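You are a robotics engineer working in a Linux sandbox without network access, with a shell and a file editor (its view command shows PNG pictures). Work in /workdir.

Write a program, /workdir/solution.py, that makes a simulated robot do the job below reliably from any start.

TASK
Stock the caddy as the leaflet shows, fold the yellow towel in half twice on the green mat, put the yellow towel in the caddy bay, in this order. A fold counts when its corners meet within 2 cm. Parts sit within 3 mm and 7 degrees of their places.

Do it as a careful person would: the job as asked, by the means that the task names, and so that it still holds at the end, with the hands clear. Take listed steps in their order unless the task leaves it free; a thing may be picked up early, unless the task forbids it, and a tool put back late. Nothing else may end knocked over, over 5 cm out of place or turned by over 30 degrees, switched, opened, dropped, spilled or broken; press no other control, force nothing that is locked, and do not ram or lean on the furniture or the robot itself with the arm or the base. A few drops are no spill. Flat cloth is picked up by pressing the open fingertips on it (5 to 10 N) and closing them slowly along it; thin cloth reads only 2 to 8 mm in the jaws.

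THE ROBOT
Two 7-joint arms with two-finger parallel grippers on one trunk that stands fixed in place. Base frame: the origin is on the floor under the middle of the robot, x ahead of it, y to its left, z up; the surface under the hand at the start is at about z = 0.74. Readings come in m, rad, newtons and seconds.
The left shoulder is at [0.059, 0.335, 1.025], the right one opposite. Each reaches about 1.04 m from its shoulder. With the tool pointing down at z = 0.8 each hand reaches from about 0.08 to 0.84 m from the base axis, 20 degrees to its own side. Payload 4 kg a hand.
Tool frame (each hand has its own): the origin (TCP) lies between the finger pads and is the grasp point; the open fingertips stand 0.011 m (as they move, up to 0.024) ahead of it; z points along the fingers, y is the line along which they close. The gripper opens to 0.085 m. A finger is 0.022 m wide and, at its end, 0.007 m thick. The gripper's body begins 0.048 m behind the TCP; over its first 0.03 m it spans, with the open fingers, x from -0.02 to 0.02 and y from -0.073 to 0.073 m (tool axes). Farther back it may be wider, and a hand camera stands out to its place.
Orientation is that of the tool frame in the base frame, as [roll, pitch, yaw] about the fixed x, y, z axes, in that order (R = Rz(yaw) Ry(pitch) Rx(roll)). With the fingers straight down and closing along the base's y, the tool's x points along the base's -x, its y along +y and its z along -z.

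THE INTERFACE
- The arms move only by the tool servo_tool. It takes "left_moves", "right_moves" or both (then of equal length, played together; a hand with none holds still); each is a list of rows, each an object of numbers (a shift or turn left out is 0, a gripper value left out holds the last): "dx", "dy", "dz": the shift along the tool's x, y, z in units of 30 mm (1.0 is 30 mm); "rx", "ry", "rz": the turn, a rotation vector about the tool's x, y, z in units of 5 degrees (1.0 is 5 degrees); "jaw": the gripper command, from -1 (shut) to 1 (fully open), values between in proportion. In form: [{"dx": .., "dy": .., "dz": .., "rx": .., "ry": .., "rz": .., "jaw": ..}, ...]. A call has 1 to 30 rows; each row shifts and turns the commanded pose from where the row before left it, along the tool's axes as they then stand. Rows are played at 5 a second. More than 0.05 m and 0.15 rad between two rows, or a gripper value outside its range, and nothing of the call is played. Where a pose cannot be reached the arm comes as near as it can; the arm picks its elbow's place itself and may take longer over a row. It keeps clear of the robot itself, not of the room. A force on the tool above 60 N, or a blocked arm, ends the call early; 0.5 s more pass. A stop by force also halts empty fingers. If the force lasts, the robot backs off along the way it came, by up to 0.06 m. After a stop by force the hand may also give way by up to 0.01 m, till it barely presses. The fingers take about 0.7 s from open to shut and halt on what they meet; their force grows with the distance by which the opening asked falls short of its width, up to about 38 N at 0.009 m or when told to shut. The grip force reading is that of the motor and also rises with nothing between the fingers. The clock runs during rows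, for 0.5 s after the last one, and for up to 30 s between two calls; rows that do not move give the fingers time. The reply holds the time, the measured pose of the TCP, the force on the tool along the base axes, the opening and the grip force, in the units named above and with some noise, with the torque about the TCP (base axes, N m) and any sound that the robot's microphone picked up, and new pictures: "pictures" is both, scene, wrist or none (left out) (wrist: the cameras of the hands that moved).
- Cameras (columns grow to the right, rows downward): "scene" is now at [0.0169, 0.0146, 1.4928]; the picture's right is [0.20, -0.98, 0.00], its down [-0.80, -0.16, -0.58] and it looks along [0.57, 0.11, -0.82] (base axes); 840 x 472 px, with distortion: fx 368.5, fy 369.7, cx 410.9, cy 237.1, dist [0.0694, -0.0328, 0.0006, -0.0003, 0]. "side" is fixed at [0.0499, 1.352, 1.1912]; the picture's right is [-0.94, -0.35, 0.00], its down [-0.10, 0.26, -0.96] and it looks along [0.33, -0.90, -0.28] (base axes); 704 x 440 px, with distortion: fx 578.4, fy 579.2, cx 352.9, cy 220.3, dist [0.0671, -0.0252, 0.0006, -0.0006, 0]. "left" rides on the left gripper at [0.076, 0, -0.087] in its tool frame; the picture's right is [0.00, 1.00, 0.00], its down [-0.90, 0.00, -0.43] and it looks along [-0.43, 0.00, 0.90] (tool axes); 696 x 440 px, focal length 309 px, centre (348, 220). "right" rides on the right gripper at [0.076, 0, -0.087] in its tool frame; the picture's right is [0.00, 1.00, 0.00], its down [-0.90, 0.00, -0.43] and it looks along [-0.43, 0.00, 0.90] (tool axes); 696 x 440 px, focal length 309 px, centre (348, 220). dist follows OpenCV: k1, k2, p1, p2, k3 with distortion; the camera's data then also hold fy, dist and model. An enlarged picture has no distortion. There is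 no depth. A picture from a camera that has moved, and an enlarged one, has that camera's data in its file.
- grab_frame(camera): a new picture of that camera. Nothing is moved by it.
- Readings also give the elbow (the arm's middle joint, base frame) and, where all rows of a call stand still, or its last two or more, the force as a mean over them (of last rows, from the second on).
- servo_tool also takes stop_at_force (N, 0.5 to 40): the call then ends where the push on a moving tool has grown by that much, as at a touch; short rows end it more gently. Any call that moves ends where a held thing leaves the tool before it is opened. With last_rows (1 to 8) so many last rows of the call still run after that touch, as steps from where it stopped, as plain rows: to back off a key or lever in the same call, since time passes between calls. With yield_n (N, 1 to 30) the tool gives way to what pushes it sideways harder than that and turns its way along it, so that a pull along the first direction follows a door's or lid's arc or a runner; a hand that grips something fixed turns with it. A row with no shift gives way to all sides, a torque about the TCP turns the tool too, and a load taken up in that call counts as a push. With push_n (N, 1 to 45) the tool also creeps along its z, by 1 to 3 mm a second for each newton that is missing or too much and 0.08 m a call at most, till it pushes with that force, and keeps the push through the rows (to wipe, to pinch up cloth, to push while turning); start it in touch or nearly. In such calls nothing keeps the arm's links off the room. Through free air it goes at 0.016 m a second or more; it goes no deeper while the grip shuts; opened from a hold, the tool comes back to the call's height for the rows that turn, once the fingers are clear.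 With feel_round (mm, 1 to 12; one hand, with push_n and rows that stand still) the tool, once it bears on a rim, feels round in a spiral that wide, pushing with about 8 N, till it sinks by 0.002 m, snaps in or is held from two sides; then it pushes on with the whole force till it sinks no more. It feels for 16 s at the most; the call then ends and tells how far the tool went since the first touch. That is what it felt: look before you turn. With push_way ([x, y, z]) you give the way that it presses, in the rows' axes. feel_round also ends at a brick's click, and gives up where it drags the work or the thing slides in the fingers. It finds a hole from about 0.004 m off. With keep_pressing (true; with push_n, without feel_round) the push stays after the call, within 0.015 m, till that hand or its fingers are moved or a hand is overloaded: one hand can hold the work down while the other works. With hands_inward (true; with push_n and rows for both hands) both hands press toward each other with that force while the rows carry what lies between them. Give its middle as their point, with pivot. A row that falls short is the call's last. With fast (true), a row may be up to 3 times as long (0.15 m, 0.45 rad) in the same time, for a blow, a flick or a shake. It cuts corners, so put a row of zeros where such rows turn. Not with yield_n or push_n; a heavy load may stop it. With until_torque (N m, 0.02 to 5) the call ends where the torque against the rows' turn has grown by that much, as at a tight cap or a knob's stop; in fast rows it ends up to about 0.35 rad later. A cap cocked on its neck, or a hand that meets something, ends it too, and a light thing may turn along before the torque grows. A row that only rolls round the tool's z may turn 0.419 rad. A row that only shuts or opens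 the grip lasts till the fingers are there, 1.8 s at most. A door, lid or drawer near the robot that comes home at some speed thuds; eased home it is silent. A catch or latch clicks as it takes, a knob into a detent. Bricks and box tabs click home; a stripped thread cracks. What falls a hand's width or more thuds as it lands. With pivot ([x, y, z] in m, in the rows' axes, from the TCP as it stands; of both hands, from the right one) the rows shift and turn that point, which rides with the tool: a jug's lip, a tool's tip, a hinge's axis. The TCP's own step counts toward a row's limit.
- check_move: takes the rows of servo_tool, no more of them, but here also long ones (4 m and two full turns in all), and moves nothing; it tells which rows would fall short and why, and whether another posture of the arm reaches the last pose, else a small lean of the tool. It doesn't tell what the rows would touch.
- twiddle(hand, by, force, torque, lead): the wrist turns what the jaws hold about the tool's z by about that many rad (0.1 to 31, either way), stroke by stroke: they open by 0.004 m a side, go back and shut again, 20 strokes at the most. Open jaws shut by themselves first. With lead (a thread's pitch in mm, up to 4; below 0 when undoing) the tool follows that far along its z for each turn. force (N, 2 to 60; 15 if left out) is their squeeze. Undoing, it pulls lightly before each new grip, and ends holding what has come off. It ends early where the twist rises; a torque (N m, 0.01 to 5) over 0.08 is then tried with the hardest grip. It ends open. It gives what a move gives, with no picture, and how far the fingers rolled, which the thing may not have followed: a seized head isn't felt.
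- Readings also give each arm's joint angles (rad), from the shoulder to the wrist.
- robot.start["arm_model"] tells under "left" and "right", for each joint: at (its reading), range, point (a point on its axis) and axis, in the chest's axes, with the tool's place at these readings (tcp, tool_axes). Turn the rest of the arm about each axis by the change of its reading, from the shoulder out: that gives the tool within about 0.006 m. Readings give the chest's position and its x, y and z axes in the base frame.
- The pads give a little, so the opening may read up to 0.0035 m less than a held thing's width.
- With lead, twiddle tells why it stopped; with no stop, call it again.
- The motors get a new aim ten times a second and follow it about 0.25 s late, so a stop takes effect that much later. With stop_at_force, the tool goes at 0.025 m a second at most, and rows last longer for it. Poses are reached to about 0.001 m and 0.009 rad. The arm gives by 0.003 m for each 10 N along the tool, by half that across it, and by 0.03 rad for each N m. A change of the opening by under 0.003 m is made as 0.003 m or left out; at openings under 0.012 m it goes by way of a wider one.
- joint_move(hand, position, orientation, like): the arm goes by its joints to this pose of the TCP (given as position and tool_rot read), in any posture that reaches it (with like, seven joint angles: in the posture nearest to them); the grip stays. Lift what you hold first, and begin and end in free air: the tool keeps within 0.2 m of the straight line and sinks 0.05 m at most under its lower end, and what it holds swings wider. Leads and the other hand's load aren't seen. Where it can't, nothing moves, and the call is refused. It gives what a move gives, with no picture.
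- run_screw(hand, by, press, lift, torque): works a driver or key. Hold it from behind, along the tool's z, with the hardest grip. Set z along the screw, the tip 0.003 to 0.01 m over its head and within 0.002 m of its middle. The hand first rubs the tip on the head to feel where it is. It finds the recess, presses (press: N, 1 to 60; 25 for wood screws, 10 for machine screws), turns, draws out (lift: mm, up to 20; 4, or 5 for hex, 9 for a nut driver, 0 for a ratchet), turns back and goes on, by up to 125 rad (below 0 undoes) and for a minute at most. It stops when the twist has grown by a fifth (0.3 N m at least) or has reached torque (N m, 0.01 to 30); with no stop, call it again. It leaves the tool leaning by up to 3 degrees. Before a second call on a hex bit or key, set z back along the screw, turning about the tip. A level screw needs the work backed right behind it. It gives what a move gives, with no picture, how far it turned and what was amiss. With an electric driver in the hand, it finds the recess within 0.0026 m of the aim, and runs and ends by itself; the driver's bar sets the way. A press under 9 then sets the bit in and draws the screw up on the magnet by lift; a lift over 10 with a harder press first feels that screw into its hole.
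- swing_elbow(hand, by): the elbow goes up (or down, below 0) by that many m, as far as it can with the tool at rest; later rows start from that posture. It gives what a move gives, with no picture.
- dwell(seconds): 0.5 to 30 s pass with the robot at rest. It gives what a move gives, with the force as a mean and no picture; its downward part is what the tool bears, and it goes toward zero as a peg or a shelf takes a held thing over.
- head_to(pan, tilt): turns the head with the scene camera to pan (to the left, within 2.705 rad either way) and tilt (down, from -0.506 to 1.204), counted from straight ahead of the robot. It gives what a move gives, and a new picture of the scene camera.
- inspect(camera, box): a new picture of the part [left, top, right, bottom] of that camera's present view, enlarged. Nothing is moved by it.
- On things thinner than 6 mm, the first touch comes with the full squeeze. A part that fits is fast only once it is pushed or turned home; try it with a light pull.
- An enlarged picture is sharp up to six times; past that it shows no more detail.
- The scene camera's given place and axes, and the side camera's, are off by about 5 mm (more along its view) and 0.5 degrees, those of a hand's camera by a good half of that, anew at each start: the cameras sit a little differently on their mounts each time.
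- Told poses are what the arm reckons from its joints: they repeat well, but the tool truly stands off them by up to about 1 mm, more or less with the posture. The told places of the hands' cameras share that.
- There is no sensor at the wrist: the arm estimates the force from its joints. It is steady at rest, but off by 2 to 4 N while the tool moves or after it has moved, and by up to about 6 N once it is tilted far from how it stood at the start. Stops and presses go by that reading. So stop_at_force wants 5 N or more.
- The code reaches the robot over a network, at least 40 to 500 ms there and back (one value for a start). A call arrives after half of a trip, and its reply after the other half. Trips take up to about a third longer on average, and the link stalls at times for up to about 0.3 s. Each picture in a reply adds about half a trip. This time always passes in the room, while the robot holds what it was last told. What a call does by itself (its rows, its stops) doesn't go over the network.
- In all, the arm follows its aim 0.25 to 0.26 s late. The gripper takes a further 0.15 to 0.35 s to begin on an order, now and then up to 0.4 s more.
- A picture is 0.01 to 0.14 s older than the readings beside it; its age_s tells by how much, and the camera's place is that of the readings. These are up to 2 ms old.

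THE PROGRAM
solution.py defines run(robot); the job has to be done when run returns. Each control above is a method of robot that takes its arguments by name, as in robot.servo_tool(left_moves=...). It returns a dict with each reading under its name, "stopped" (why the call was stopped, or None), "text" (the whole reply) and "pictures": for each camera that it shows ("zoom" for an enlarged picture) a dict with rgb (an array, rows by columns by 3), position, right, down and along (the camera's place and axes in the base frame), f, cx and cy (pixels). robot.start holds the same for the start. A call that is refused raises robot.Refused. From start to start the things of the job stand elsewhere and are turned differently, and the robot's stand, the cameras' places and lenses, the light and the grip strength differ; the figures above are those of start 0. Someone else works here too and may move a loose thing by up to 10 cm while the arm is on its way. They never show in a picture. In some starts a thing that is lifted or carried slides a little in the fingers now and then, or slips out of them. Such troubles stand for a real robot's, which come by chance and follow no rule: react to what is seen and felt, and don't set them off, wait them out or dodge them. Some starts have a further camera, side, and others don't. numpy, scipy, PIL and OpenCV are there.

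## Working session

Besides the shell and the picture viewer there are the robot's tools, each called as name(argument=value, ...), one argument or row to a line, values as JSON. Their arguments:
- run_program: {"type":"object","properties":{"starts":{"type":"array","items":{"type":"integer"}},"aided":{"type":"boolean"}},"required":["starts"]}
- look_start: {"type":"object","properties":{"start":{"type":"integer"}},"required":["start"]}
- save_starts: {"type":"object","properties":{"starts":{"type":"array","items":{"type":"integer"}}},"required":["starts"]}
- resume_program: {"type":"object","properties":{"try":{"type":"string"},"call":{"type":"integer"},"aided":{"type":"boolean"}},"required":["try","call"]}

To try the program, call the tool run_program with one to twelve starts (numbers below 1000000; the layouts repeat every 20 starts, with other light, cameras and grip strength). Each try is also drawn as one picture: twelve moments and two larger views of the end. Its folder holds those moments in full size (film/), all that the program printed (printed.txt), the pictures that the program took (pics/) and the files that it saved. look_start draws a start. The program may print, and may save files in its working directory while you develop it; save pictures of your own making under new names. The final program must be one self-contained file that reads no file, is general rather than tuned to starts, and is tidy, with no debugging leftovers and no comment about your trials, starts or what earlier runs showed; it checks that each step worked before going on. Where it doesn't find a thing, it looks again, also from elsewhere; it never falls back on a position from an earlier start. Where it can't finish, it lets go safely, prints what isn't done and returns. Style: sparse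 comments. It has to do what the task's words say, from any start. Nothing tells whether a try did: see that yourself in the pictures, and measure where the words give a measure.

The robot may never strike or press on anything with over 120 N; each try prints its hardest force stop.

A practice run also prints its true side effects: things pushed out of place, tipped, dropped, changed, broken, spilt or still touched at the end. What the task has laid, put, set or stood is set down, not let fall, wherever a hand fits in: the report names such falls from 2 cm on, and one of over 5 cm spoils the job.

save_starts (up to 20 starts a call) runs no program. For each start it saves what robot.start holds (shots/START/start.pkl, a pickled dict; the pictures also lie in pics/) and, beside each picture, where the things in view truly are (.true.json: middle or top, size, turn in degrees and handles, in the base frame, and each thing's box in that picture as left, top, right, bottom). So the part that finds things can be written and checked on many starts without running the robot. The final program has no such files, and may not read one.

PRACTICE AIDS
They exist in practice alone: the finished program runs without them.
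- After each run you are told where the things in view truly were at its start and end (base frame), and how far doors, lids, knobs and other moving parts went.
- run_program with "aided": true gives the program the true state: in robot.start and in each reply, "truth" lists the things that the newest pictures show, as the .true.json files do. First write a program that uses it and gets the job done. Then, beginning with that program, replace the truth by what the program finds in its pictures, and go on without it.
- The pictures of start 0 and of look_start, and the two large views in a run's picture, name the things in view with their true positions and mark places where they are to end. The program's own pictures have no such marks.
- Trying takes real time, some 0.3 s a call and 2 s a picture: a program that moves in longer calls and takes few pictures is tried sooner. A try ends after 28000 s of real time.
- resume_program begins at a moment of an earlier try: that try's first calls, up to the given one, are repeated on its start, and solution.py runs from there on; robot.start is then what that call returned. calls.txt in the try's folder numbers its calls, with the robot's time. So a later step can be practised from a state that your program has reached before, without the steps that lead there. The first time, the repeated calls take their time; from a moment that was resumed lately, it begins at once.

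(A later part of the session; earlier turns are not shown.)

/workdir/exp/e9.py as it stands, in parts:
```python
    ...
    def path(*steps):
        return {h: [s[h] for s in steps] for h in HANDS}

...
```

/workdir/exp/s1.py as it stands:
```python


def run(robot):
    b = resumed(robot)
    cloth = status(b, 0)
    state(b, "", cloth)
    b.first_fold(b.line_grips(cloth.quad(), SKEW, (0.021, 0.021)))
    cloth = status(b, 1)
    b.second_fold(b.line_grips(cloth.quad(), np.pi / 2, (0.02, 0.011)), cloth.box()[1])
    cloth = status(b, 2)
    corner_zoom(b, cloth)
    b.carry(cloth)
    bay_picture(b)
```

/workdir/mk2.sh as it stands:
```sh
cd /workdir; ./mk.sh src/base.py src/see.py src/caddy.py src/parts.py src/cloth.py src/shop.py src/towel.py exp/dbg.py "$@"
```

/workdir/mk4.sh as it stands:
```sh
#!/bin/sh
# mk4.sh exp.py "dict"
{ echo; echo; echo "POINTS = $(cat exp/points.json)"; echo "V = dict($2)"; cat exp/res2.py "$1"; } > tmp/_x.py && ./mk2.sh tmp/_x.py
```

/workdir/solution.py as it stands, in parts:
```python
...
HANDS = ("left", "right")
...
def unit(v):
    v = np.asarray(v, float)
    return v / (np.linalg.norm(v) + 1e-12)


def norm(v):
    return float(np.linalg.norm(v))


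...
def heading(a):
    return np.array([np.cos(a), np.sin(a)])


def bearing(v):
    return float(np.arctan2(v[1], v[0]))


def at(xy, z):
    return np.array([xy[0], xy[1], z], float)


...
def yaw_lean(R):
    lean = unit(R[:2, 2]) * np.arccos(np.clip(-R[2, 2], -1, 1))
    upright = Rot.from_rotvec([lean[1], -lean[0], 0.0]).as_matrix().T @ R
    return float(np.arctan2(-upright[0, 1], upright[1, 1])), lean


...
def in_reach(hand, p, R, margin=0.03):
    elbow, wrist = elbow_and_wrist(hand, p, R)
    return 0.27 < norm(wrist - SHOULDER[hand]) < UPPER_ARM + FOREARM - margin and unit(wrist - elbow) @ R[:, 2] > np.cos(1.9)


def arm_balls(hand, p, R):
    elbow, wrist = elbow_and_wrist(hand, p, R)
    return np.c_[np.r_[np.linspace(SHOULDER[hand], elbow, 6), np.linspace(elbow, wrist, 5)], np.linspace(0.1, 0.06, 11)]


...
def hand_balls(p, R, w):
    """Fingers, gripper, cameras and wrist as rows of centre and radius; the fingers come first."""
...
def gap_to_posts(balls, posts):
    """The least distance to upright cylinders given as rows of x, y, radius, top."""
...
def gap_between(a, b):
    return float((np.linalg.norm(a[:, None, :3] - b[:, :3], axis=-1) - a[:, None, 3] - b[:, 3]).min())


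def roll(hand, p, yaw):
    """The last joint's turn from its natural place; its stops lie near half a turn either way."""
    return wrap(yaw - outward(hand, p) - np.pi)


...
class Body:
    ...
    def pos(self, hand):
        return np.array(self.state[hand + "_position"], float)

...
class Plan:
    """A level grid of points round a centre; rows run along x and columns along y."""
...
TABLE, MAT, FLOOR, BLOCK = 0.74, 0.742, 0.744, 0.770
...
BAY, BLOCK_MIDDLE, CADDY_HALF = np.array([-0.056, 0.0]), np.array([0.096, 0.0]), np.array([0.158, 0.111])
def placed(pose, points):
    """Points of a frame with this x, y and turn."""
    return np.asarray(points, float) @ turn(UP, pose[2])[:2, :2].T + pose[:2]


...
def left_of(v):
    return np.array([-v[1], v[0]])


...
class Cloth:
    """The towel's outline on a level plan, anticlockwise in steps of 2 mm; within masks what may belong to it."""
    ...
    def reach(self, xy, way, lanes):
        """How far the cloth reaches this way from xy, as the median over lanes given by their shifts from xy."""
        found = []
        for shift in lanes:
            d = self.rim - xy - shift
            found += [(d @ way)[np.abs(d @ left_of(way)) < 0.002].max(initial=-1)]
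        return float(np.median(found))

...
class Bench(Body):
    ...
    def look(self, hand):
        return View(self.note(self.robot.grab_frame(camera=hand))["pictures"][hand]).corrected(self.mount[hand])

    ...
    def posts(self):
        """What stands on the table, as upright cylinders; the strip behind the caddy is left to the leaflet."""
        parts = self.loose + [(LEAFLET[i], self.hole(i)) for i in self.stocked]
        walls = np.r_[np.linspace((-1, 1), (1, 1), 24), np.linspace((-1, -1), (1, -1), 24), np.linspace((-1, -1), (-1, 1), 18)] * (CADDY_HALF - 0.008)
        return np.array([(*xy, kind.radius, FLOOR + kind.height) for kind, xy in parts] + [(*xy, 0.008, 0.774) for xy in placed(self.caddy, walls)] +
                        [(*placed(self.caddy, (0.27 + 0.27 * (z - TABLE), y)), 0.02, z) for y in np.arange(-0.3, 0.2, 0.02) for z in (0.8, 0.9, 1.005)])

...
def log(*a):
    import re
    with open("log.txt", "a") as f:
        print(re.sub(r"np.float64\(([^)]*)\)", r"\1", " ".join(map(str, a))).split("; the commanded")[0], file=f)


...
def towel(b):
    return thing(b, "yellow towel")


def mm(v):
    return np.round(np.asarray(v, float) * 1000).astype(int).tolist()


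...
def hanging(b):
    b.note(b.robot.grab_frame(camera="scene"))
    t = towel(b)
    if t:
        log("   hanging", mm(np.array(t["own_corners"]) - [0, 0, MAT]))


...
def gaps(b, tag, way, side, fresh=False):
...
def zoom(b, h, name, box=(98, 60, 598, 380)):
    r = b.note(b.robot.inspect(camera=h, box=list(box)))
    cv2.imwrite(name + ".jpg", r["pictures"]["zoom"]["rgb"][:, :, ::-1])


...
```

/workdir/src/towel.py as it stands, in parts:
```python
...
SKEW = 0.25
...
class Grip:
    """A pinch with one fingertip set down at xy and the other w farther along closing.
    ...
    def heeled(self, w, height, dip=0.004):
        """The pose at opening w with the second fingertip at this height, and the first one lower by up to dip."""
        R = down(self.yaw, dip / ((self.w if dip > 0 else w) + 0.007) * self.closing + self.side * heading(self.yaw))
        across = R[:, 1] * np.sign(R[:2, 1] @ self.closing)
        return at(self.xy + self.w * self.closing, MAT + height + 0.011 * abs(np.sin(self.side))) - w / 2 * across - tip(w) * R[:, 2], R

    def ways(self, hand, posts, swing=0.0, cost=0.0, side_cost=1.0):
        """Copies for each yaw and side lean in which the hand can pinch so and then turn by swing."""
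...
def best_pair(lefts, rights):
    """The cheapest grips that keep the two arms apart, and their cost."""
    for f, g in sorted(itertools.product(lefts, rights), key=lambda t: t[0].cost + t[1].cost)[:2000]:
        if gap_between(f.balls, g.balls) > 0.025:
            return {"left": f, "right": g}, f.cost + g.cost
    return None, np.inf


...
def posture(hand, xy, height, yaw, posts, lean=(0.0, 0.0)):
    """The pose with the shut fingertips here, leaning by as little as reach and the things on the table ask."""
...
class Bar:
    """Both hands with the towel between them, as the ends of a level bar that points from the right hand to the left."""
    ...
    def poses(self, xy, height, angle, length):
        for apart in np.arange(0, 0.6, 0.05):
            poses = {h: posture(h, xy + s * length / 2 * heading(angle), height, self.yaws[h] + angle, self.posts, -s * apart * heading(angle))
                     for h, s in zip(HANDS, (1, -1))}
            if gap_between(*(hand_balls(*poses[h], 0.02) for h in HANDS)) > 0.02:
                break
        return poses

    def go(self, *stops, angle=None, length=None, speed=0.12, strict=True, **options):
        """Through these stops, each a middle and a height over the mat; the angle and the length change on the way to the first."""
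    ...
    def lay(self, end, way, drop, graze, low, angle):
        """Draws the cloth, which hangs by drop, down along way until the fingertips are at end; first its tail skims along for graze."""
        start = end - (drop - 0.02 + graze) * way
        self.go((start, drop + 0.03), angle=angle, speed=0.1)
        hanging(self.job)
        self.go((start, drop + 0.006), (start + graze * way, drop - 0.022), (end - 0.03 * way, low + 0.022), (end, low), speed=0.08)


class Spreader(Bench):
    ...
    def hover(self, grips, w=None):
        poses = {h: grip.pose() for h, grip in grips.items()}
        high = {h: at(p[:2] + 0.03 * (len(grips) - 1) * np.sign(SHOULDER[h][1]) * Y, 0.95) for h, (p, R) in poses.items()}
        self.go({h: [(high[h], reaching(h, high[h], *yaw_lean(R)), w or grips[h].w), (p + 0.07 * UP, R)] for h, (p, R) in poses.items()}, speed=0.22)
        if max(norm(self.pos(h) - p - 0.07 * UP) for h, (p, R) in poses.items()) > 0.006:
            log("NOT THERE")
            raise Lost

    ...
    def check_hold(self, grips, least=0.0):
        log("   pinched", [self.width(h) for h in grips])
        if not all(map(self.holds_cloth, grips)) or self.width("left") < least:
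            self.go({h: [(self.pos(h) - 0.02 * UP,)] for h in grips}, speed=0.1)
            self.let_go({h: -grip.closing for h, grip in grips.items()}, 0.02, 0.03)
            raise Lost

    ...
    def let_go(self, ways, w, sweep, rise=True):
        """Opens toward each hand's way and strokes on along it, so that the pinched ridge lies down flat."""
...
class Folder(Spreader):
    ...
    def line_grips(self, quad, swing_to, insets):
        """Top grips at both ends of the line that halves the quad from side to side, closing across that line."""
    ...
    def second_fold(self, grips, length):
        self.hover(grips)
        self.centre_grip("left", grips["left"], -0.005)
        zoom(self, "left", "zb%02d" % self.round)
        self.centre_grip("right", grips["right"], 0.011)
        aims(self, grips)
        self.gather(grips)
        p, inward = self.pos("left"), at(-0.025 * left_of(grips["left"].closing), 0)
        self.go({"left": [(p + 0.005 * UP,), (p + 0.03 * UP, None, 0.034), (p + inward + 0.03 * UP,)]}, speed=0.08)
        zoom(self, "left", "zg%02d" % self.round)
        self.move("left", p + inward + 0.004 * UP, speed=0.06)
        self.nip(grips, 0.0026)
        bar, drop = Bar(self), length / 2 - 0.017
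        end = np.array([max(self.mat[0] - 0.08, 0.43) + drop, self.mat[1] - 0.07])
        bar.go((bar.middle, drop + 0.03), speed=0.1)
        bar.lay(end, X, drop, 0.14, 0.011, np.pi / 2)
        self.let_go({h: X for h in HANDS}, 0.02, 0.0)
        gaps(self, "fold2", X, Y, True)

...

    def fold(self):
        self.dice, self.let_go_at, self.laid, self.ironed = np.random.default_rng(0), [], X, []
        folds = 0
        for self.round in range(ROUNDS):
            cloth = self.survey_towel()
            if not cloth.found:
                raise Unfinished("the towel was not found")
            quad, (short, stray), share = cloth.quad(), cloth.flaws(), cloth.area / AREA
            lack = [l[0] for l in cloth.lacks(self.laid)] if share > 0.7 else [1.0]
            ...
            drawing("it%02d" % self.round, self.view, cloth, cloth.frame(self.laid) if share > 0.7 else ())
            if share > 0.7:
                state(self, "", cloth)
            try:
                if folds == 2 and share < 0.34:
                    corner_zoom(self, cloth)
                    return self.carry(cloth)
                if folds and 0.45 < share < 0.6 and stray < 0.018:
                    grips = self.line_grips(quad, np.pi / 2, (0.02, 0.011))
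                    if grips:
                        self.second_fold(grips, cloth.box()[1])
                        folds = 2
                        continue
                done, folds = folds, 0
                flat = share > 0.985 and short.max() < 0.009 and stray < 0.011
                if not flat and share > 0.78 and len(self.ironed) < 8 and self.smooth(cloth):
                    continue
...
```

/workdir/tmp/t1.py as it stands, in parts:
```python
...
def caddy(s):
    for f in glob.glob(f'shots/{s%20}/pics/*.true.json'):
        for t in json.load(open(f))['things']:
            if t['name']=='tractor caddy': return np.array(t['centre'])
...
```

```bash
cd /workdir; python3 - <<'EOF'
import re
s=open('src/towel.py').read()
s=s.replace('''        for apart in np.arange(0, 0.6, 0.05):
            poses = {h: posture(h, xy + s * length / 2 * heading(angle), height, self.yaws[h] + angle, self.posts, -s * apart * heading(angle))
                     for h, s in zip(HANDS, (1, -1))}
            if gap_between(*(hand_balls(*poses[h], 0.02) for h in HANDS)) > 0.02:
                break
        return poses
''','''        for apart in np.arange(0, 0.6, 0.05):
            poses = {h: posture(h, xy + s * length / 2 * heading(angle), height, self.yaws[h] + angle, self.posts, -s * apart * unit(heading(angle) + Y))
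                     for h, s in zip(HANDS, (1, -1))}
            if gap_between(*(np.r_[hand_balls(*poses[h], 0.02), arm_balls(h, *poses[h])] for h in HANDS)) > 0.02:
                break
        return poses
''')
a=s.index('        end = np.array([max(self.mat[0] - 0.08, 0.43) + drop')
b=s.index('    def fold(self):')
s=s[:a]+'''        end = np.array([placed(self.caddy, BAY)[0] - 0.004, self.mat[1] - 0.13])
        bar.go((bar.middle, drop + 0.03), speed=0.1)
        bar.lay(end, -Y, drop, 0.1, 0.011, 0.0)
        self.let_go({h: -Y for h in HANDS}, 0.02, 0.0)
        gaps(self, "fold2", -Y, X, True)

    def clamp(self, grips):
        """The inner fingertip holds the layers down while the outer one ploughs in under their edge."""
        self.go({h: [g.heeled(g.w, z) for z in (0.035, 0.01)] for h, g in grips.items()}, speed=0.1)
        paths = {}
        for h, g in grips.items():
            widths = np.linspace(g.w, 0.014, 6)
            paths[h] = [(*g.heeled(g.w, 0.01), g.w)] * 4 + [(*g.heeled(v, 0.01), w) for v, w in zip(widths, [*widths[1:], 0.014])]
        self.go(paths, push_n=5)
        steps = ((0, 0.5), (2, 1), (4, 1.5), (4, 1.5), (4, 2), (4, 2), (4, 6), (4, 12))
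        self.go({h: [(self.pos(h) + at(k * g.closing, z) / 1000, None, 0.0) for k, z in steps] for h, g in grips.items()})
        zoom(self, "left", "zc%02d" % self.round)
        self.check_hold(grips)

    def take_square(self, cloth):
        """Grips the folded towel near both ends of its closed edge, which faces the caddy."""
        quad, lanes = cloth.quad(), np.linspace(-0.01, 0.01, 3)
        k = np.argmin((quad + np.roll(quad, -1, 0))[:, 1])
        along = unit(quad[(k + 1) % 4] - quad[k])
        inward = left_of(along)
        front = cloth.centre - (cloth.reach(cloth.centre, -inward, np.outer(lanes, along)) - 0.025) * inward

        def toe(cloth, hand):
            side, inset = (along, 0.021) if hand == "left" else (-along, 0.017)
            xy = front + side * (cloth.reach(front, side, np.outer(lanes, inward)) - inset)
            return xy - inward * (cloth.reach(xy, -inward, np.outer(0.7 * lanes, along)) + 0.007)

        grips, _ = best_pair(*(Grip(toe(cloth, h), inward, w, 0.15).ways(h, self.posts()) for h, w in zip(HANDS, (0.037, 0.035))))
        if not grips:
            raise Lost
        log("   clamp", [(round(g.yaw, 2), g.side) for g in grips.values()])
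        self.hover(grips)
        for h, grip in grips.items():
            close = Cloth(self.look(h), self.mat, Plan(cloth.centre, 0.14, 0.001, MAT + 0.005))
            if not close.found or norm(toe(close, h) - grip.xy) > 0.02:
                raise Lost
            log("   toe moved", mm([(toe(close, h) - grip.xy) @ inward, (toe(close, h) - grip.xy) @ along]))
            grip.xy = toe(close, h)
        self.clamp(grips)

    def carry(self, cloth):
        """Draws the folded towel over the caddy's wall into the bay; its tail never hangs free, which would shift the layers."""
        self.take_square(cloth)
        bar = Bar(self)
        stops = [(placed(self.caddy, BAY + (-0.002, y)), height) for y, height in ((0.19, 0.045), (0.14, 0.072), (0.09, 0.075), (0.0, 0.055), (-0.055, 0.016))]
        bar.go(*stops[:3], angle=self.caddy[2], speed=0.07)
        hanging(self)
        bar.go(*stops[3:], speed=0.07)
        self.let_go({h: -left_of(heading(self.caddy[2])) for h in HANDS}, 0.02, 0.0)
        gaps(self, "bay", -Y, X, True)

'''+s[b:]
s=s.replace("self.line_grips(quad, np.pi / 2, (0.02, 0.011))","self.line_grips(quad, 0.0, (0.02, 0.011))")
open('src/towel.py','w').write(s)
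s=open('exp/s1.py').read().replace("np.pi / 2, (0.02","0.0, (0.02")
open('exp/s1.py','w').write(s)
EOF
./mk4.sh exp/s1.py ""
cat > tmp/g1.py <<'EOF'
import sys; sys.path.insert(0,'/workdir')
import numpy as np, solution as S
from solution import *
C=[(0.425,-0.06)]+[(0.475,y) for y in(-0.21,-0.11,-0.01)]+[(0.525,-0.16),(0.575,-0.11),(0.575,-0.01),(0.625,-0.11)]
class J(S.Folder):
    def __init__(s): pass
for c in C:
    b=J(); b.caddy=np.r_[c,0]; b.mat=np.array(c)+(0.025,0.345); b.loose=[]; b.stocked=list(range(8)); posts=b.posts()
    end=np.array([np.clip(0.56,b.mat[0]-.02,b.mat[0]+.04),b.mat[1]-.12])
    quad=placed(np.r_[end,SKEW],[(-.15,-.017),(.15,-.017),(.15,.15),(-.15,.15)])
    g=b.line_grips(quad,0.0,(0.02,0.011))
    print(c,'fold2 grips',g and [(round(x.yaw,2),x.side) for x in g.values()])
    def show(yaws,stops,L):
        bar=S.Bar.__new__(S.Bar); bar.posts=posts; bar.yaws=yaws
        for xy,h in stops:
            P=bar.poses(np.array(xy),h,0.0,L)
            B={k:np.r_[hand_balls(*P[k],0.02),arm_balls(k,*P[k])] for k in P}
            print('     ',mm(xy),mm(h),'gap %.3f'%gap_between(*B.values()),'posts %.3f'%min(gap_to_posts(hand_balls(*P[k],0.02)[4:],posts) for k in P),[ (yaw_lean(P[k][1])[1].round(2).tolist(), round(roll(k,P[k][0],yaw_lean(P[k][1])[0]),1), bool(in_reach(k,*P[k]))) for k in P])
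    bx=c[0]-.056
    if g:
        a=bearing(g['left'].xy-g['right'].xy)
        show({h:g[h].yaw-a for h in g},[((bx,b.mat[1]+.083),.16),((bx,b.mat[1]-.13),.011)],.135)
    ys=b.mat[1]-.154
    G,_=best_pair(*(Grip(np.array([bx+s*.066,ys]),Y,w,.15).ways(h,posts) for h,s,w in zip(HANDS,(1,-1),(.037,.035))))
    print('   clamp',G and [(round(x.yaw,2),x.side) for x in G.values()])
    if G: show({h:G[h].yaw for h in G},[((bx,c[1]+y),h) for y,h in((.19,.045),(.09,.075),(0,.055),(-.055,.016))],.132)
EOF
cd tmp && python3 g1.py
```

```text
(0.425, -0.06) fold2 grips [(np.float64(-1.32), np.float64(0.0)), (np.float64(-1.32), np.float64(-0.2))]
      [369, 368] 160 gap -0.037 posts 0.291 [([-0.39, -0.39], -0.1, True), ([0.39, 0.39], -1.2, True)]
      [369, 155] 11 gap 0.030 posts 0.061 [([-0.11, -0.11], 0.4, True), ([0.11, 0.11], -1.1, True)]
   clamp [(np.float64(3.14), np.float64(0.0)), (np.float64(0.0), np.float64(0.15))]
      [369, 130] 45 gap 0.029 posts 0.070 [([-0.07, -0.07], 0.5, True), ([0.07, 0.07], 2.1, True)]
      [369, 30] 75 gap 0.029 posts 0.061 [([-0.07, -0.07], 0.7, True), ([0.07, 0.07], 2.2, True)]
      [369, -60] 55 gap 0.034 posts 0.032 [([-0.07, -0.07], 0.8, True), ([0.07, 0.07], 2.3, True)]
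      [369, -115] 16 gap 0.023 posts 0.014 [([-0.0, -0.07], 0.9, True), ([0.07, 0.07], 2.4, True)]
(0.475, -0.21) fold2 grips [(np.float64(-1.32), np.float64(0.0)), (np.float64(-1.32), np.float64(-0.2))]
      [419, 218] 160 gap 0.029 posts 0.312 [([-0.14, -0.14], 0.3, True), ([0.14, 0.14], -1.1, True)]
      [419, 5] 11 gap 0.030 posts 0.061 [([-0.11, -0.11], 0.7, True), ([0.11, 0.11], -0.9, True)]
   clamp [(np.float64(3.14), np.float64(0.05)), (np.float64(0.0), np.float64(0.15))]
      [419, -20] 45 gap 0.027 posts 0.070 [([-0.07, -0.07], 0.7, True), ([0.07, 0.07], 2.3, True)]
      [419, -120] 75 gap 0.029 posts 0.061 [([-0.07, -0.07], 0.8, True), ([0.07, 0.07], 2.5, True)]
      [419, -210] 55 gap 0.033 posts 0.032 [([-0.07, -0.07], 0.9, True), ([0.07, 0.07], 2.7, True)]
      [419, -265] 16 gap 0.031 posts 0.013 [([-0.0, -0.14], 1.0, True), ([0.07, 0.07], 2.9, True)]
(0.475, -0.11) fold2 grips [(np.float64(-1.32), np.float64(0.0)), (np.float64(-1.32), np.float64(-0.2))]
      [419, 318] 160 gap 0.014 posts 0.291 [([-0.39, -0.39], 0.0, True), ([0.39, 0.39], -1.2, True)]
      [419, 105] 11 gap 0.030 posts 0.061 [([-0.11, -0.11], 0.5, True), ([0.11, 0.11], -1.0, True)]
   clamp [(np.float64(3.14), np.float64(0.0)), (np.float64(0.0), np.float64(0.2))]
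      [419, 80] 45 gap 0.024 posts 0.070 [([-0.07, -0.07], 0.5, True), ([0.07, 0.07], 2.2, True)]
      [419, -20] 75 gap 0.025 posts 0.061 [([-0.07, -0.07], 0.7, True), ([0.07, 0.07], 2.3, True)]
      [419, -110] 55 gap 0.030 posts 0.032 [([-0.07, -0.07], 0.8, True), ([0.07, 0.07], 2.5, True)]
      [419, -165] 16 gap 0.031 posts 0.018 [([0.03, -0.11], 0.9, True), ([0.11, 0.11], 2.6, True)]
(0.475, -0.01) fold2 grips [(np.float64(-1.32), np.float64(0.0)), (np.float64(-1.32), np.float64(-0.2))]
      [419, 418] 160 gap -0.053 posts 0.291 [([-0.39, -0.39], -0.2, True), ([0.39, 0.39], -1.2, True)]
      [419, 205] 11 gap 0.030 posts 0.061 [([-0.11, -0.11], 0.3, True), ([0.11, 0.11], -1.1, True)]
   clamp [(np.float64(3.14), np.float64(0.05)), (np.float64(0.0), np.float64(0.15))]
      [419, 180] 45 gap 0.021 posts 0.070 [([-0.07, -0.07], 0.3, True), ([0.07, 0.07], 2.1, True)]
      [419, 80] 75 gap 0.021 posts 0.061 [([-0.07, -0.07], 0.5, True), ([0.07, 0.07], 2.2, True)]
      [419, -10] 55 gap 0.026 posts 0.032 [([-0.07, -0.07], 0.7, True), ([0.07, 0.07], 2.3, True)]
      [419, -65] 16 gap 0.031 posts 0.018 [([0.03, -0.11], 0.8, True), ([0.11, 0.11], 2.4, True)]
(0.525, -0.16) fold2 grips [(np.float64(-1.32), np.float64(0.0)), (np.float64(-1.32), np.float64(-0.2))]
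      [469, 268] 160 gap 0.027 posts 0.302 [([-0.28, -0.28], 0.1, True), ([0.28, 0.28], -1.1, True)]
      [469, 55] 11 gap 0.030 posts 0.061 [([-0.11, -0.11], 0.5, True), ([0.11, 0.11], -0.9, True)]
   clamp [(np.float64(3.14), np.float64(0.05)), (np.float64(3.14), np.float64(-0.2))]
      [469, 30] 45 gap 0.027 posts 0.068 [([-0.11, -0.11], 0.6, True), ([0.11, 0.11], -0.8, True)]
      [469, -70] 75 gap 0.027 posts 0.061 [([-0.11, -0.11], 0.7, True), ([0.11, 0.11], -0.7, True)]
      [469, -160] 55 gap 0.027 posts 0.031 [([-0.11, -0.11], 0.8, True), ([0.11, 0.11], -0.5, True)]
      [469, -215] 16 gap 0.024 posts 0.013 [([-0.0, -0.14], 0.9, True), ([0.14, 0.14], -0.3, True)]
(0.575, -0.11) fold2 grips [(np.float64(-1.32), np.float64(0.0)), (np.float64(-1.32), np.float64(-0.2))]
      [519, 318] 160 gap 0.028 posts 0.291 [([-0.39, -0.39], 0.0, True), ([0.39, 0.39], -1.0, True)]
      [519, 105] 11 gap 0.030 posts 0.061 [([-0.11, -0.11], 0.4, True), ([0.11, 0.11], -0.8, True)]
   clamp [(np.float64(3.14), np.float64(0.0)), (np.float64(3.14), np.float64(-0.3))]
      [519, 80] 45 gap 0.026 posts 0.068 [([-0.11, -0.11], 0.4, True), ([0.11, 0.11], -0.8, True)]
      [519, -20] 75 gap 0.027 posts 0.061 [([-0.11, -0.11], 0.6, True), ([0.11, 0.11], -0.7, True)]
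      [519, -110] 55 gap 0.027 posts 0.031 [([-0.11, -0.11], 0.7, True), ([0.11, 0.11], -0.5, True)]
      [519, -165] 16 gap 0.024 posts 0.013 [([-0.0, -0.14], 0.8, True), ([0.14, 0.14], -0.4, True)]
(0.575, -0.01) fold2 grips [(np.float64(-1.32), np.float64(0.0)), (np.float64(-1.32), np.float64(-0.45))]
      [519, 418] 160 gap 0.041 posts 0.287 [([0.0, 0.0], -0.2, True), ([0.21, 0.49], -1.1, True)]
      [519, 205] 11 gap 0.023 posts 0.061 [([-0.11, -0.11], 0.2, True), ([0.11, 0.11], -0.9, True)]
   clamp [(np.float64(3.14), np.float64(0.0)), (np.float64(3.14), np.float64(-0.3))]
      [519, 180] 45 gap 0.039 posts 0.066 [([-0.14, -0.14], 0.3, True), ([0.14, 0.14], -0.9, True)]
      [519, 80] 75 gap 0.021 posts 0.061 [([-0.11, -0.11], 0.4, True), ([0.11, 0.11], -0.8, True)]
      [519, -10] 55 gap 0.027 posts 0.031 [([-0.11, -0.11], 0.6, True), ([0.11, 0.11], -0.7, True)]
      [519, -65] 16 gap 0.024 posts 0.013 [([-0.0, -0.14], 0.6, True), ([0.14, 0.14], -0.6, True)]
(0.625, -0.11) fold2 grips [(np.float64(-1.32), np.float64(0.0)), (np.float64(-1.32), np.float64(-0.2))]
      [569, 318] 160 gap 0.023 posts 0.295 [([-0.28, -0.35], 0.0, True), ([0.35, 0.35], -1.0, True)]
      [569, 105] 11 gap 0.040 posts 0.057 [([-0.14, -0.14], 0.4, True), ([0.14, 0.14], -0.8, True)]
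   clamp [(np.float64(3.14), np.float64(0.0)), (np.float64(3.14), np.float64(-0.45))]
      [569, 80] 45 gap 0.038 posts 0.066 [([-0.14, -0.14], 0.4, True), ([0.14, 0.14], -0.8, True)]
      [569, -20] 75 gap 0.021 posts 0.061 [([-0.11, -0.11], 0.5, True), ([0.11, 0.11], -0.6, True)]
      [569, -110] 55 gap 0.026 posts 0.039 [([-0.04, -0.25], 0.7, True), ([0.11, 0.11], -0.5, True)]
      [569, -165] 16 gap 0.021 posts 0.020 [([0.07, -0.21], 0.7, True), ([0.14, 0.14], -0.4, True)]
```

```bash
cd /workdir; python3 - <<'EOF'
s=open('src/towel.py').read()
a=s.index('        for apart in np.arange(0, 0.6, 0.05):')
b=s.index('            if gap_between(*(np.r_[hand_balls(*poses[h], 0.02), arm_balls')
s=s[:a]+'''        for apart, way in itertools.product(np.arange(0, 0.6, 0.05), (unit(heading(angle) + Y), Y)):
            poses = {h: posture(h, xy + s * length / 2 * heading(angle), height, self.yaws[h] + angle, self.posts, -s * apart * way) for h, s in zip(HANDS, (1, -1))}
'''+s[b:]
s=s.replace("Grip(toe(cloth, h), inward, w, 0.15).ways(h, self.posts())","Grip(toe(cloth, h), inward, w, 0.15).ways(h, self.posts(), 0.6)")
s=s.replace("self.mat[1] - 0.13])\n        bar.go((bar.middle, drop + 0.03), speed=0.1)\n        bar.lay(end, -Y","self.mat[1] - 0.14])\n        bar.go((bar.middle, drop + 0.03), speed=0.1)\n        bar.lay(end, -Y")
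open('src/towel.py','w').write(s)
EOF
./mk4.sh exp/s1.py ""; sed -i 's/,.15).ways(h,posts)/,.15).ways(h,posts,.6)/; s/b.mat\[1\]+.083/b.mat[1]+.073/' tmp/g1.py; cd tmp; python3 g1.py | grep -E "^\(|clamp| 160 | 16 gap" | sed 's/np.float64//g'
```

```text
(0.425, -0.06) fold2 grips [((-1.32), (0.0)), ((-1.32), (-0.2))]
      [369, 358] 160 gap 0.024 posts 0.299 [([0.0, -0.25], -0.1, True), ([0.0, 0.25], -1.2, True)]
   clamp [((3.14), (0.05)), ((3.14), (-0.2))]
      [369, -115] 16 gap 0.025 posts 0.013 [([0.0, -0.32], 0.9, True), ([0.0, 0.25], -0.7, True)]
(0.475, -0.21) fold2 grips [((-1.32), (0.0)), ((-1.32), (-0.2))]
      [419, 208] 160 gap 0.033 posts 0.305 [([-0.14, -0.14], 0.3, True), ([0.14, 0.14], -1.1, True)]
   clamp [((3.14), (0.05)), ((3.14), (-0.2))]
      [419, -265] 16 gap 0.025 posts 0.013 [([0.0, -0.32], 0.9, True), ([0.0, 0.25], -0.2, True)]
(0.475, -0.11) fold2 grips [((-1.32), (0.0)), ((-1.32), (-0.2))]
      [419, 308] 160 gap 0.024 posts 0.299 [([0.0, -0.25], 0.0, True), ([0.0, 0.25], -1.1, True)]
   clamp [((3.14), (0.05)), ((3.14), (-0.2))]
      [419, -165] 16 gap 0.024 posts 0.013 [([-0.0, -0.14], 0.9, True), ([0.14, 0.14], -0.5, True)]
(0.475, -0.01) fold2 grips [((-1.32), (0.0)), ((-1.32), (-0.2))]
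      [419, 408] 160 gap 0.029 posts 0.289 [([0.0, -0.1], -0.2, True), ([0.07, 0.38], -1.2, True)]
   clamp [((3.14), (0.05)), ((3.14), (-0.2))]
      [419, -65] 16 gap 0.024 posts 0.013 [([-0.0, -0.14], 0.7, True), ([0.14, 0.14], -0.7, True)]
(0.525, -0.16) fold2 grips [((-1.32), (0.0)), ((-1.32), (-0.2))]
      [469, 258] 160 gap 0.024 posts 0.299 [([0.0, -0.25], 0.1, True), ([0.0, 0.25], -1.0, True)]
   clamp [((3.14), (0.05)), ((3.14), (-0.2))]
      [469, -215] 16 gap 0.024 posts 0.013 [([-0.0, -0.14], 0.9, True), ([0.14, 0.14], -0.3, True)]
(0.575, -0.11) fold2 grips [((-1.32), (0.0)), ((-1.32), (-0.2))]
      [519, 308] 160 gap 0.025 posts 0.298 [([0.0, -0.2], 0.0, True), ([0.07, 0.27], -1.0, True)]
   clamp [((3.14), (0.0)), ((3.14), (-0.3))]
      [519, -165] 16 gap 0.024 posts 0.013 [([-0.0, -0.14], 0.8, True), ([0.14, 0.14], -0.4, True)]
(0.575, -0.01) fold2 grips [((-1.32), (0.0)), ((-1.32), (-0.45))]
      [519, 408] 160 gap 0.025 posts 0.282 [([-0.04, -0.04], -0.1, True), ([0.25, 0.46], -1.1, True)]
   clamp [((3.14), (0.0)), ((3.14), (-0.3))]
      [519, -65] 16 gap 0.024 posts 0.013 [([-0.0, -0.14], 0.6, True), ([0.14, 0.14], -0.6, True)]
(0.625, -0.11) fold2 grips [((-1.32), (0.0)), ((-1.32), (-0.2))]
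      [569, 308] 160 gap 0.034 posts 0.291 [([0.0, -0.2], 0.0, True), ([0.07, 0.34], -1.0, True)]
   clamp [((3.14), (0.0)), ((3.14), (-0.45))]
      [569, -165] 16 gap 0.021 posts 0.020 [([0.07, -0.21], 0.7, True), ([0.14, 0.14], -0.4, True)]
```

resume_program(
  try="065_start7",
  call=74,
  aided=true,
)

```text
start 7: the program ran to its end; ended at 280 s after 60 calls; force stops 0; side effects: none; picture: runs/068_start7/film.png
truly, at the start (base frame, m): mix oil bottle middle [0.442, -0.335, 0.789], turned -63.0 degrees; mix oil bottle middle [0.577, -0.186, 0.789], turned -117.0 degrees; fuel stabilizer bottle middle [0.526, -0.339, 0.796], turned -91.0 degrees; grease jar middle [0.51, -0.231, 0.769], turned -170.0 degrees; plug socket middle [0.308, -0.17, 0.771], turned 0.0 degrees; long spark plug middle [0.36, -0.182, 0.787], turned 0.0 degrees; long spark plug middle [0.36, -0.23, 0.787], turned 0.0 degrees; tire gauge middle [0.36, -0.278, 0.808], turned 0.0 degrees; yellow towel middle [0.529, 0.277, 0.76], its own corners [[0.533, 0.291, 0.743], [0.453, 0.226, 0.746], [0.455, 0.21, 0.757], [0.662, 0.313, 0.744]], 28% lying open; green mat top [0.5, 0.335, 0.742], turned -90.0 degrees; caddy bay top [0.419, -0.01, 0.744], turned -90.0 degrees; tractor caddy middle [0.475, -0.01, 0.757], turned -90.0 degrees; leaflet middle [0.828, -0.079, 0.873], turned -98.0 degrees
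truly, at the end (base frame, m): mix oil bottle middle [0.442, -0.335, 0.789], turned -63.0 degrees; mix oil bottle middle [0.577, -0.186, 0.789], turned -117.0 degrees; fuel stabilizer bottle middle [0.526, -0.339, 0.796], turned -91.0 degrees; grease jar middle [0.51, -0.231, 0.769], turned -170.0 degrees; plug socket middle [0.308, -0.17, 0.771], turned 0.0 degrees; long spark plug middle [0.36, -0.182, 0.787], turned 0.0 degrees; long spark plug middle [0.36, -0.23, 0.787], turned 0.0 degrees; tire gauge middle [0.36, -0.278, 0.808], turned 0.0 degrees; yellow towel middle [0.418, -0.016, 0.748], its own corners [[0.494, 0.058, 0.75], [0.492, 0.058, 0.757], [0.494, 0.047, 0.763], [0.495, 0.049, 0.749]], 26% lying open; green mat top [0.5, 0.335, 0.742], turned -90.0 degrees; caddy bay top [0.419, -0.01, 0.744], turned -90.0 degrees; tractor caddy middle [0.475, -0.01, 0.757], turned -90.0 degrees; leaflet middle [0.828, -0.079, 0.873], turned -98.0 degrees
```

```bash
cd /workdir; cut -c1-230 runs/068_start7/log.txt
```

```text
cal [[0.00047, -0.00307, 0.00279, 0.00025, -4e-05, -7e-05], [-0.00021, 0.00065, 0.00094, 0.0, -0.0003, -0.0001]] [0.4749, -0.0097, -0.0009] [0.5029, 0.3423]
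from 065_start7:74
=== 0 161.2 folds 0 area 1.01 box [296, 338] short [1, 6, 2, 8] stray 12 0.96 [[619, 498, 743], [648, 210, 743], [329, 191, 755], [300, 476, 745]]
  *  1.01 [296, 338] stray 12 nr2 r12 z13 s2 | fr1 r11 z1 s8 | fl0 r6 z1 s1 | nl3 r2 z3 s6
   centre left moved [-2, 0] edge 324
   centre right moved [-12, 2] edge 330
   aims {'left': [(159, 11), (151, -278), (-168, -256), (-160, 31)], 'right': [(170, 260), (161, -29), (-158, -7), (-150, 280)]} [(-1.44, 0.0), (-1.44, -0.05)]
   down [1.9, 2.5] [3.9, 4.2] [0.0, -0.05]
   pinched [0.0028, 0.0021]
   hanging [[618, 515, 29], [332, 471, 27], [323, 481, 35], [612, 533, 27]]
   gaps fold1 [((0, 3), [-2, -3, 4]), ((1, 2), [0, 2, 7])]
   dragged [(3.3, 3.8), (3.0, 3.7)]
   gaps rolled [((0, 3), [7, -1, 4]), ((1, 2), [11, 2, 7])]
=== 1 204.0 folds 1 area 0.54 box [173, 305] short [7, 9, 1, 2] stray 7 0.51 [[650, 400, 743], [361, 327, 747], [366, 317, 754], [651, 393, 747]]
   centre left moved [-1, -26] edge 300
   centre right moved [-3, 3] edge 297
   aims {'left': [(147, -13), (-151, -11), (-149, -22), (146, -20)], 'right': [(149, 146), (-149, 148), (-147, 138), (148, 139)]} [(-1.31, 0.0), (-1.31, -0.2)]
   down [2.0, 3.5] [6.3, 5.0] [0.0, -0.2]
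   pinched [0.0064, 0.0044]
   hanging [[491, 419, 25], [490, 430, 27], [485, 438, 32], [489, 400, 34]]
   gaps fold2 max 17 [(0, [0, 0, 4]), (3, [11, 1, 4]), (1, [-1, 1, 11]), (2, [0, -2, 17])]
=== 2 243.9 folds 2 area 0.28 box [161, 171] short [7, 5, 3, 4] stray 4 0.26 [[495, 335, 746], [496, 336, 753], [493, 335, 759], [496, 324, 746]]
   clamp [(3.13, 0.05), (3.13, -0.2)]
   toe moved [4, -3]
   toe moved [5, 0]
   pinched [0.0044, 0.0032]
   hanging [[491, 182, 3], [490, 182, 10], [491, 171, 19], [493, 172, 4]]
   gaps bay max 17 [(3, [0, 0, 7]), (0, [-9, -1, 8]), (1, [-9, -3, 15]), (2, [2, -1, 21])]
   gaps end max 17 [(3, [0, 0, 7]), (0, [-1, 9, 8]), (1, [-3, 9, 15]), (2, [-1, -2, 21])]
```

View /workdir/runs/068_start7/film.png

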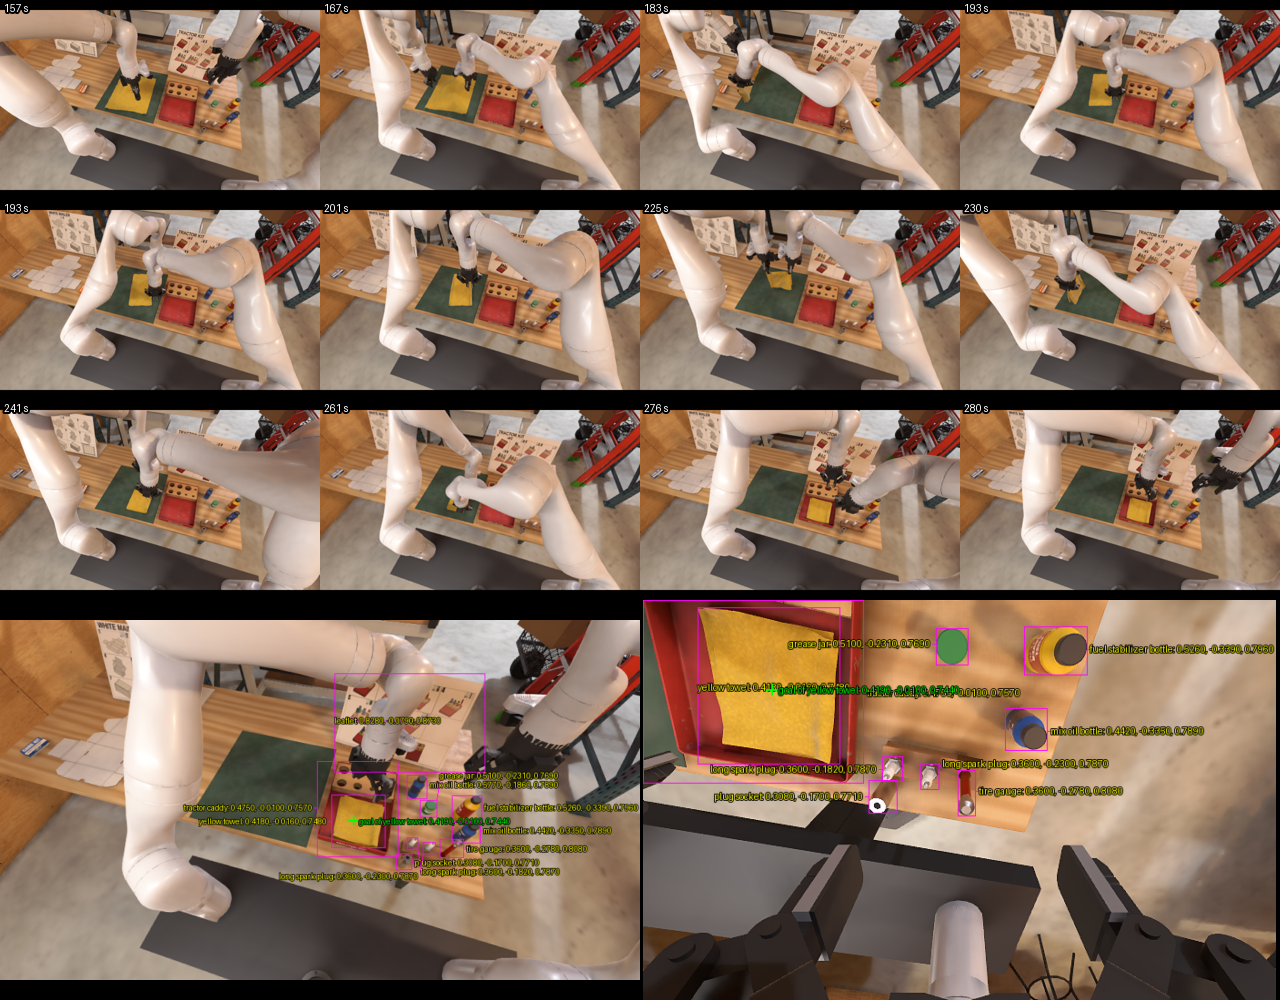

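View /workdir/runs/068_start7/cz03.jpg

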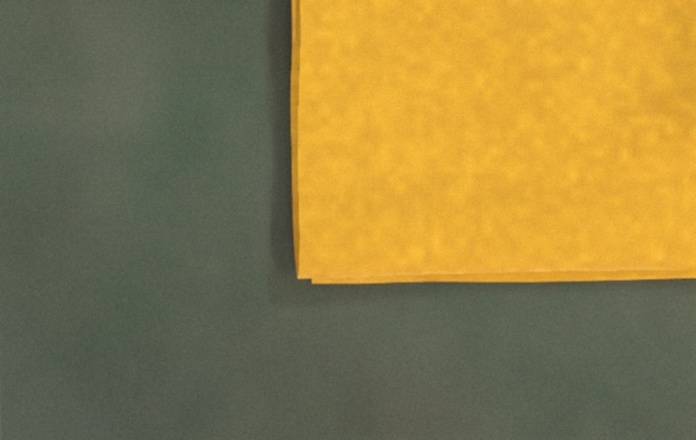

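```bash
cd /workdir; cat tmp/t_lacks.py | head -40; sed -n 1,12p tmp/t1.py; grep -n "grab_frame" runs/065_start5/calls.txt | head -12; cat runs/065_start5/pics/023_left.json; for r in 050 051 052 053 054 055 056 057 058 059 060 061 062 063 064 065; do echo $r $(ls -d runs/${r}_* 2>/dev/null | wc -l) $(cat runs/${r}_*/log.txt 2>/dev/null | grep -c '^==='); done
```

```text
import sys, json, glob, time
sys.path.insert(0, '/workdir')
import numpy as np, cv2
import solution as S
def pic(path):
    d = json.load(open(path[:-4] + '.json')); d['rgb'] = cv2.imread(path)[:, :, ::-1]
    return d
ims = []
for run in sys.argv[1:]:
    L = [l for l in open('runs/%s/log.txt' % run) if l.startswith('cal')][0]
    m, c, mat = eval(L[4:].replace('] [', '], ['))
    for p in sorted(glob.glob('runs/%s/pics/*_left.png' % run)):
        d = pic(p)
        if d['position'][2] < 1.15 or 'f' not in d: continue
        v = S.View(d).corrected(np.array(m[0]))
        cl = S.Cloth(v, np.array(mat), S.Plan(mat, 0.36, 0.0015, S.MAT + 0.003))
        if cl.area / S.AREA < 0.75: continue
        t = time.time(); lk = cl.lacks(S.X); t = time.time() - t
        im = v.sample(cl.plan.points)[:, :, ::-1].copy()
        cv2.polylines(im, [cl.plan.cell(cl.frame(S.X)).round().astype(np.int32)], True, (255, 255, 255), 1)
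        for l, xy, out in lk:
            q = cl.lane(xy, out) if l > 0.009 else None
            if q is not None:
                cv2.arrowedLine(im, tuple(cl.plan.cell(q - 0.046 * out).astype(int).tolist()), tuple(cl.plan.cell(q + 0.026 * out).astype(int).tolist()), (255, 0, 0), 2)
        im = im[::-1, ::-1][70:-70, 70:-70].copy()
        cv2.putText(im, '%s %.2f %s' % (run[9:], cl.area / S.AREA, S.mm([l[0] for l in lk])), (3, 14), 0, 0.5, (255, 255, 255), 1)
        ims.append(im)
print(len(ims), t)
ims = ims[:30]
ims += [0 * ims[0]] * (-len(ims) % 6)
cv2.imwrite('tmp/m.png', np.vstack([np.hstack(ims[i:i + 6]) for i in range(0, len(ims), 6)]))
import sys,glob,json; sys.path.insert(0,'tmp')
from lib import *
def load(f):
    j=json.load(open(f[:-4]+'.json')); j=j.get('camera',j)
    j['rgb']=cv2.imread(f)[:,:,::-1]
    return View(j)
def caddy(s):
    for f in glob.glob(f'shots/{s%20}/pics/*.true.json'):
        for t in json.load(open(f))['things']:
            if t['name']=='tractor caddy': return np.array(t['centre'])
def draw(v,c,W=380):
    im=v.sample(c.plan.points)[:,:,::-1].copy()
1:1 0.1 s grab_frame
4:4 8.3 s grab_frame
6:6 11.8 s grab_frame
8:8 15.3 s grab_frame
11:11 21.8 s grab_frame
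13:13 25.2 s grab_frame
15:15 28.7 s grab_frame
18:18 33.8 s grab_frame
20:20 36.6 s grab_frame
30:30 60.7 s grab_frame
32:32 64.3 s grab_frame
33:33 64.6 s grab_frame
{"position": [0.4215, 0.1723, 1.2695], "right": [-0.4071, -0.9134, 0.006], "down": [-0.913, 0.4071, 0.0263], "along": [-0.0264, 0.0052, -0.9996], "f": 309.0, "cx": 348.0, "cy": 220.0, "age_s": 0.051}050 1 0
051 1 0
052 1 0
053 1 0
054 1 0
055 12 104
056 1 1
057 1 0
058 1 3
059 1 3
060 12 132
061 1 0
062 1 0
063 1 0
064 1 0
065 12 165
```

```bash
cd /workdir; sed -n 1,24p runs/065_start5/calls.txt; ls runs/065_start5/pics/*.png | xargs -n1 basename | tr '\n' ' '; grep "^===" runs/065_start5/log.txt | cut -c1-60; nproc
```

```text
1 0.1 s grab_frame
2 5.5 s servo_tool
3 8.2 s servo_tool
4 8.3 s grab_frame
5 11.7 s servo_tool
6 11.8 s grab_frame
7 15.1 s servo_tool
8 15.3 s grab_frame
9 18.8 s servo_tool
10 21.6 s servo_tool
11 21.8 s grab_frame
12 25.1 s servo_tool
13 25.2 s grab_frame
14 28.6 s servo_tool
15 28.7 s grab_frame
16 30.4 s servo_tool
17 33.7 s servo_tool
18 33.8 s grab_frame
19 36.5 s servo_tool
20 36.6 s grab_frame
21 38.4 s servo_tool
22 40.8 s servo_tool
23 43.7 s servo_tool
24 47.1 s servo_tool
000_left.png 000_right.png 000_scene.png 000_side.png 001_scene.png 005_left.png 008_left.png 010_left.png 014_right.png 017_right.png 019_right.png 023_left.png 026_left.png 039_left.png 042_left.png 043_right.png 061_left.png 064_left.png 065_right.png 081_left.png 089_left.png 092_left.png 093_right.png 100_scene.png 106_scene.png 108_left.png 111_left.png 112_zoom.png 113_right.png 117_zoom.png 128_left.png 130_left.png 131_zoom.png 133_right.png 137_zoom.png 143_scene.png 148_scene.png 150_left.png 151_zoom.png 153_left.png 154_right.png 161_scene.png 166_scene.png 169_left.png === 0 33.7 folds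 0 area 0.27 box [148, 224] short [15, 4, 36
=== 1 60.5 folds 0 area 0.40 box [224, 245] short [41, 31, 2
=== 2 97.0 folds 0 area 0.72 box [246, 299] short [3, 9, 92,
=== 3 131.2 folds 0 area 1.03 box [300, 330] short [14, 6, 4
=== 4 145.0 folds 0 area 1.03 box [300, 330] short [6, 6, 3,
=== 5 179.3 folds 1 area 0.53 box [171, 301] short [5, 7, 1,
=== 6 211.6 folds 1 area 0.47 box [171, 289] short [13, 16, 
=== 7 250.0 folds 2 area 0.31 box [176, 197] short [11, 42, 
2
```

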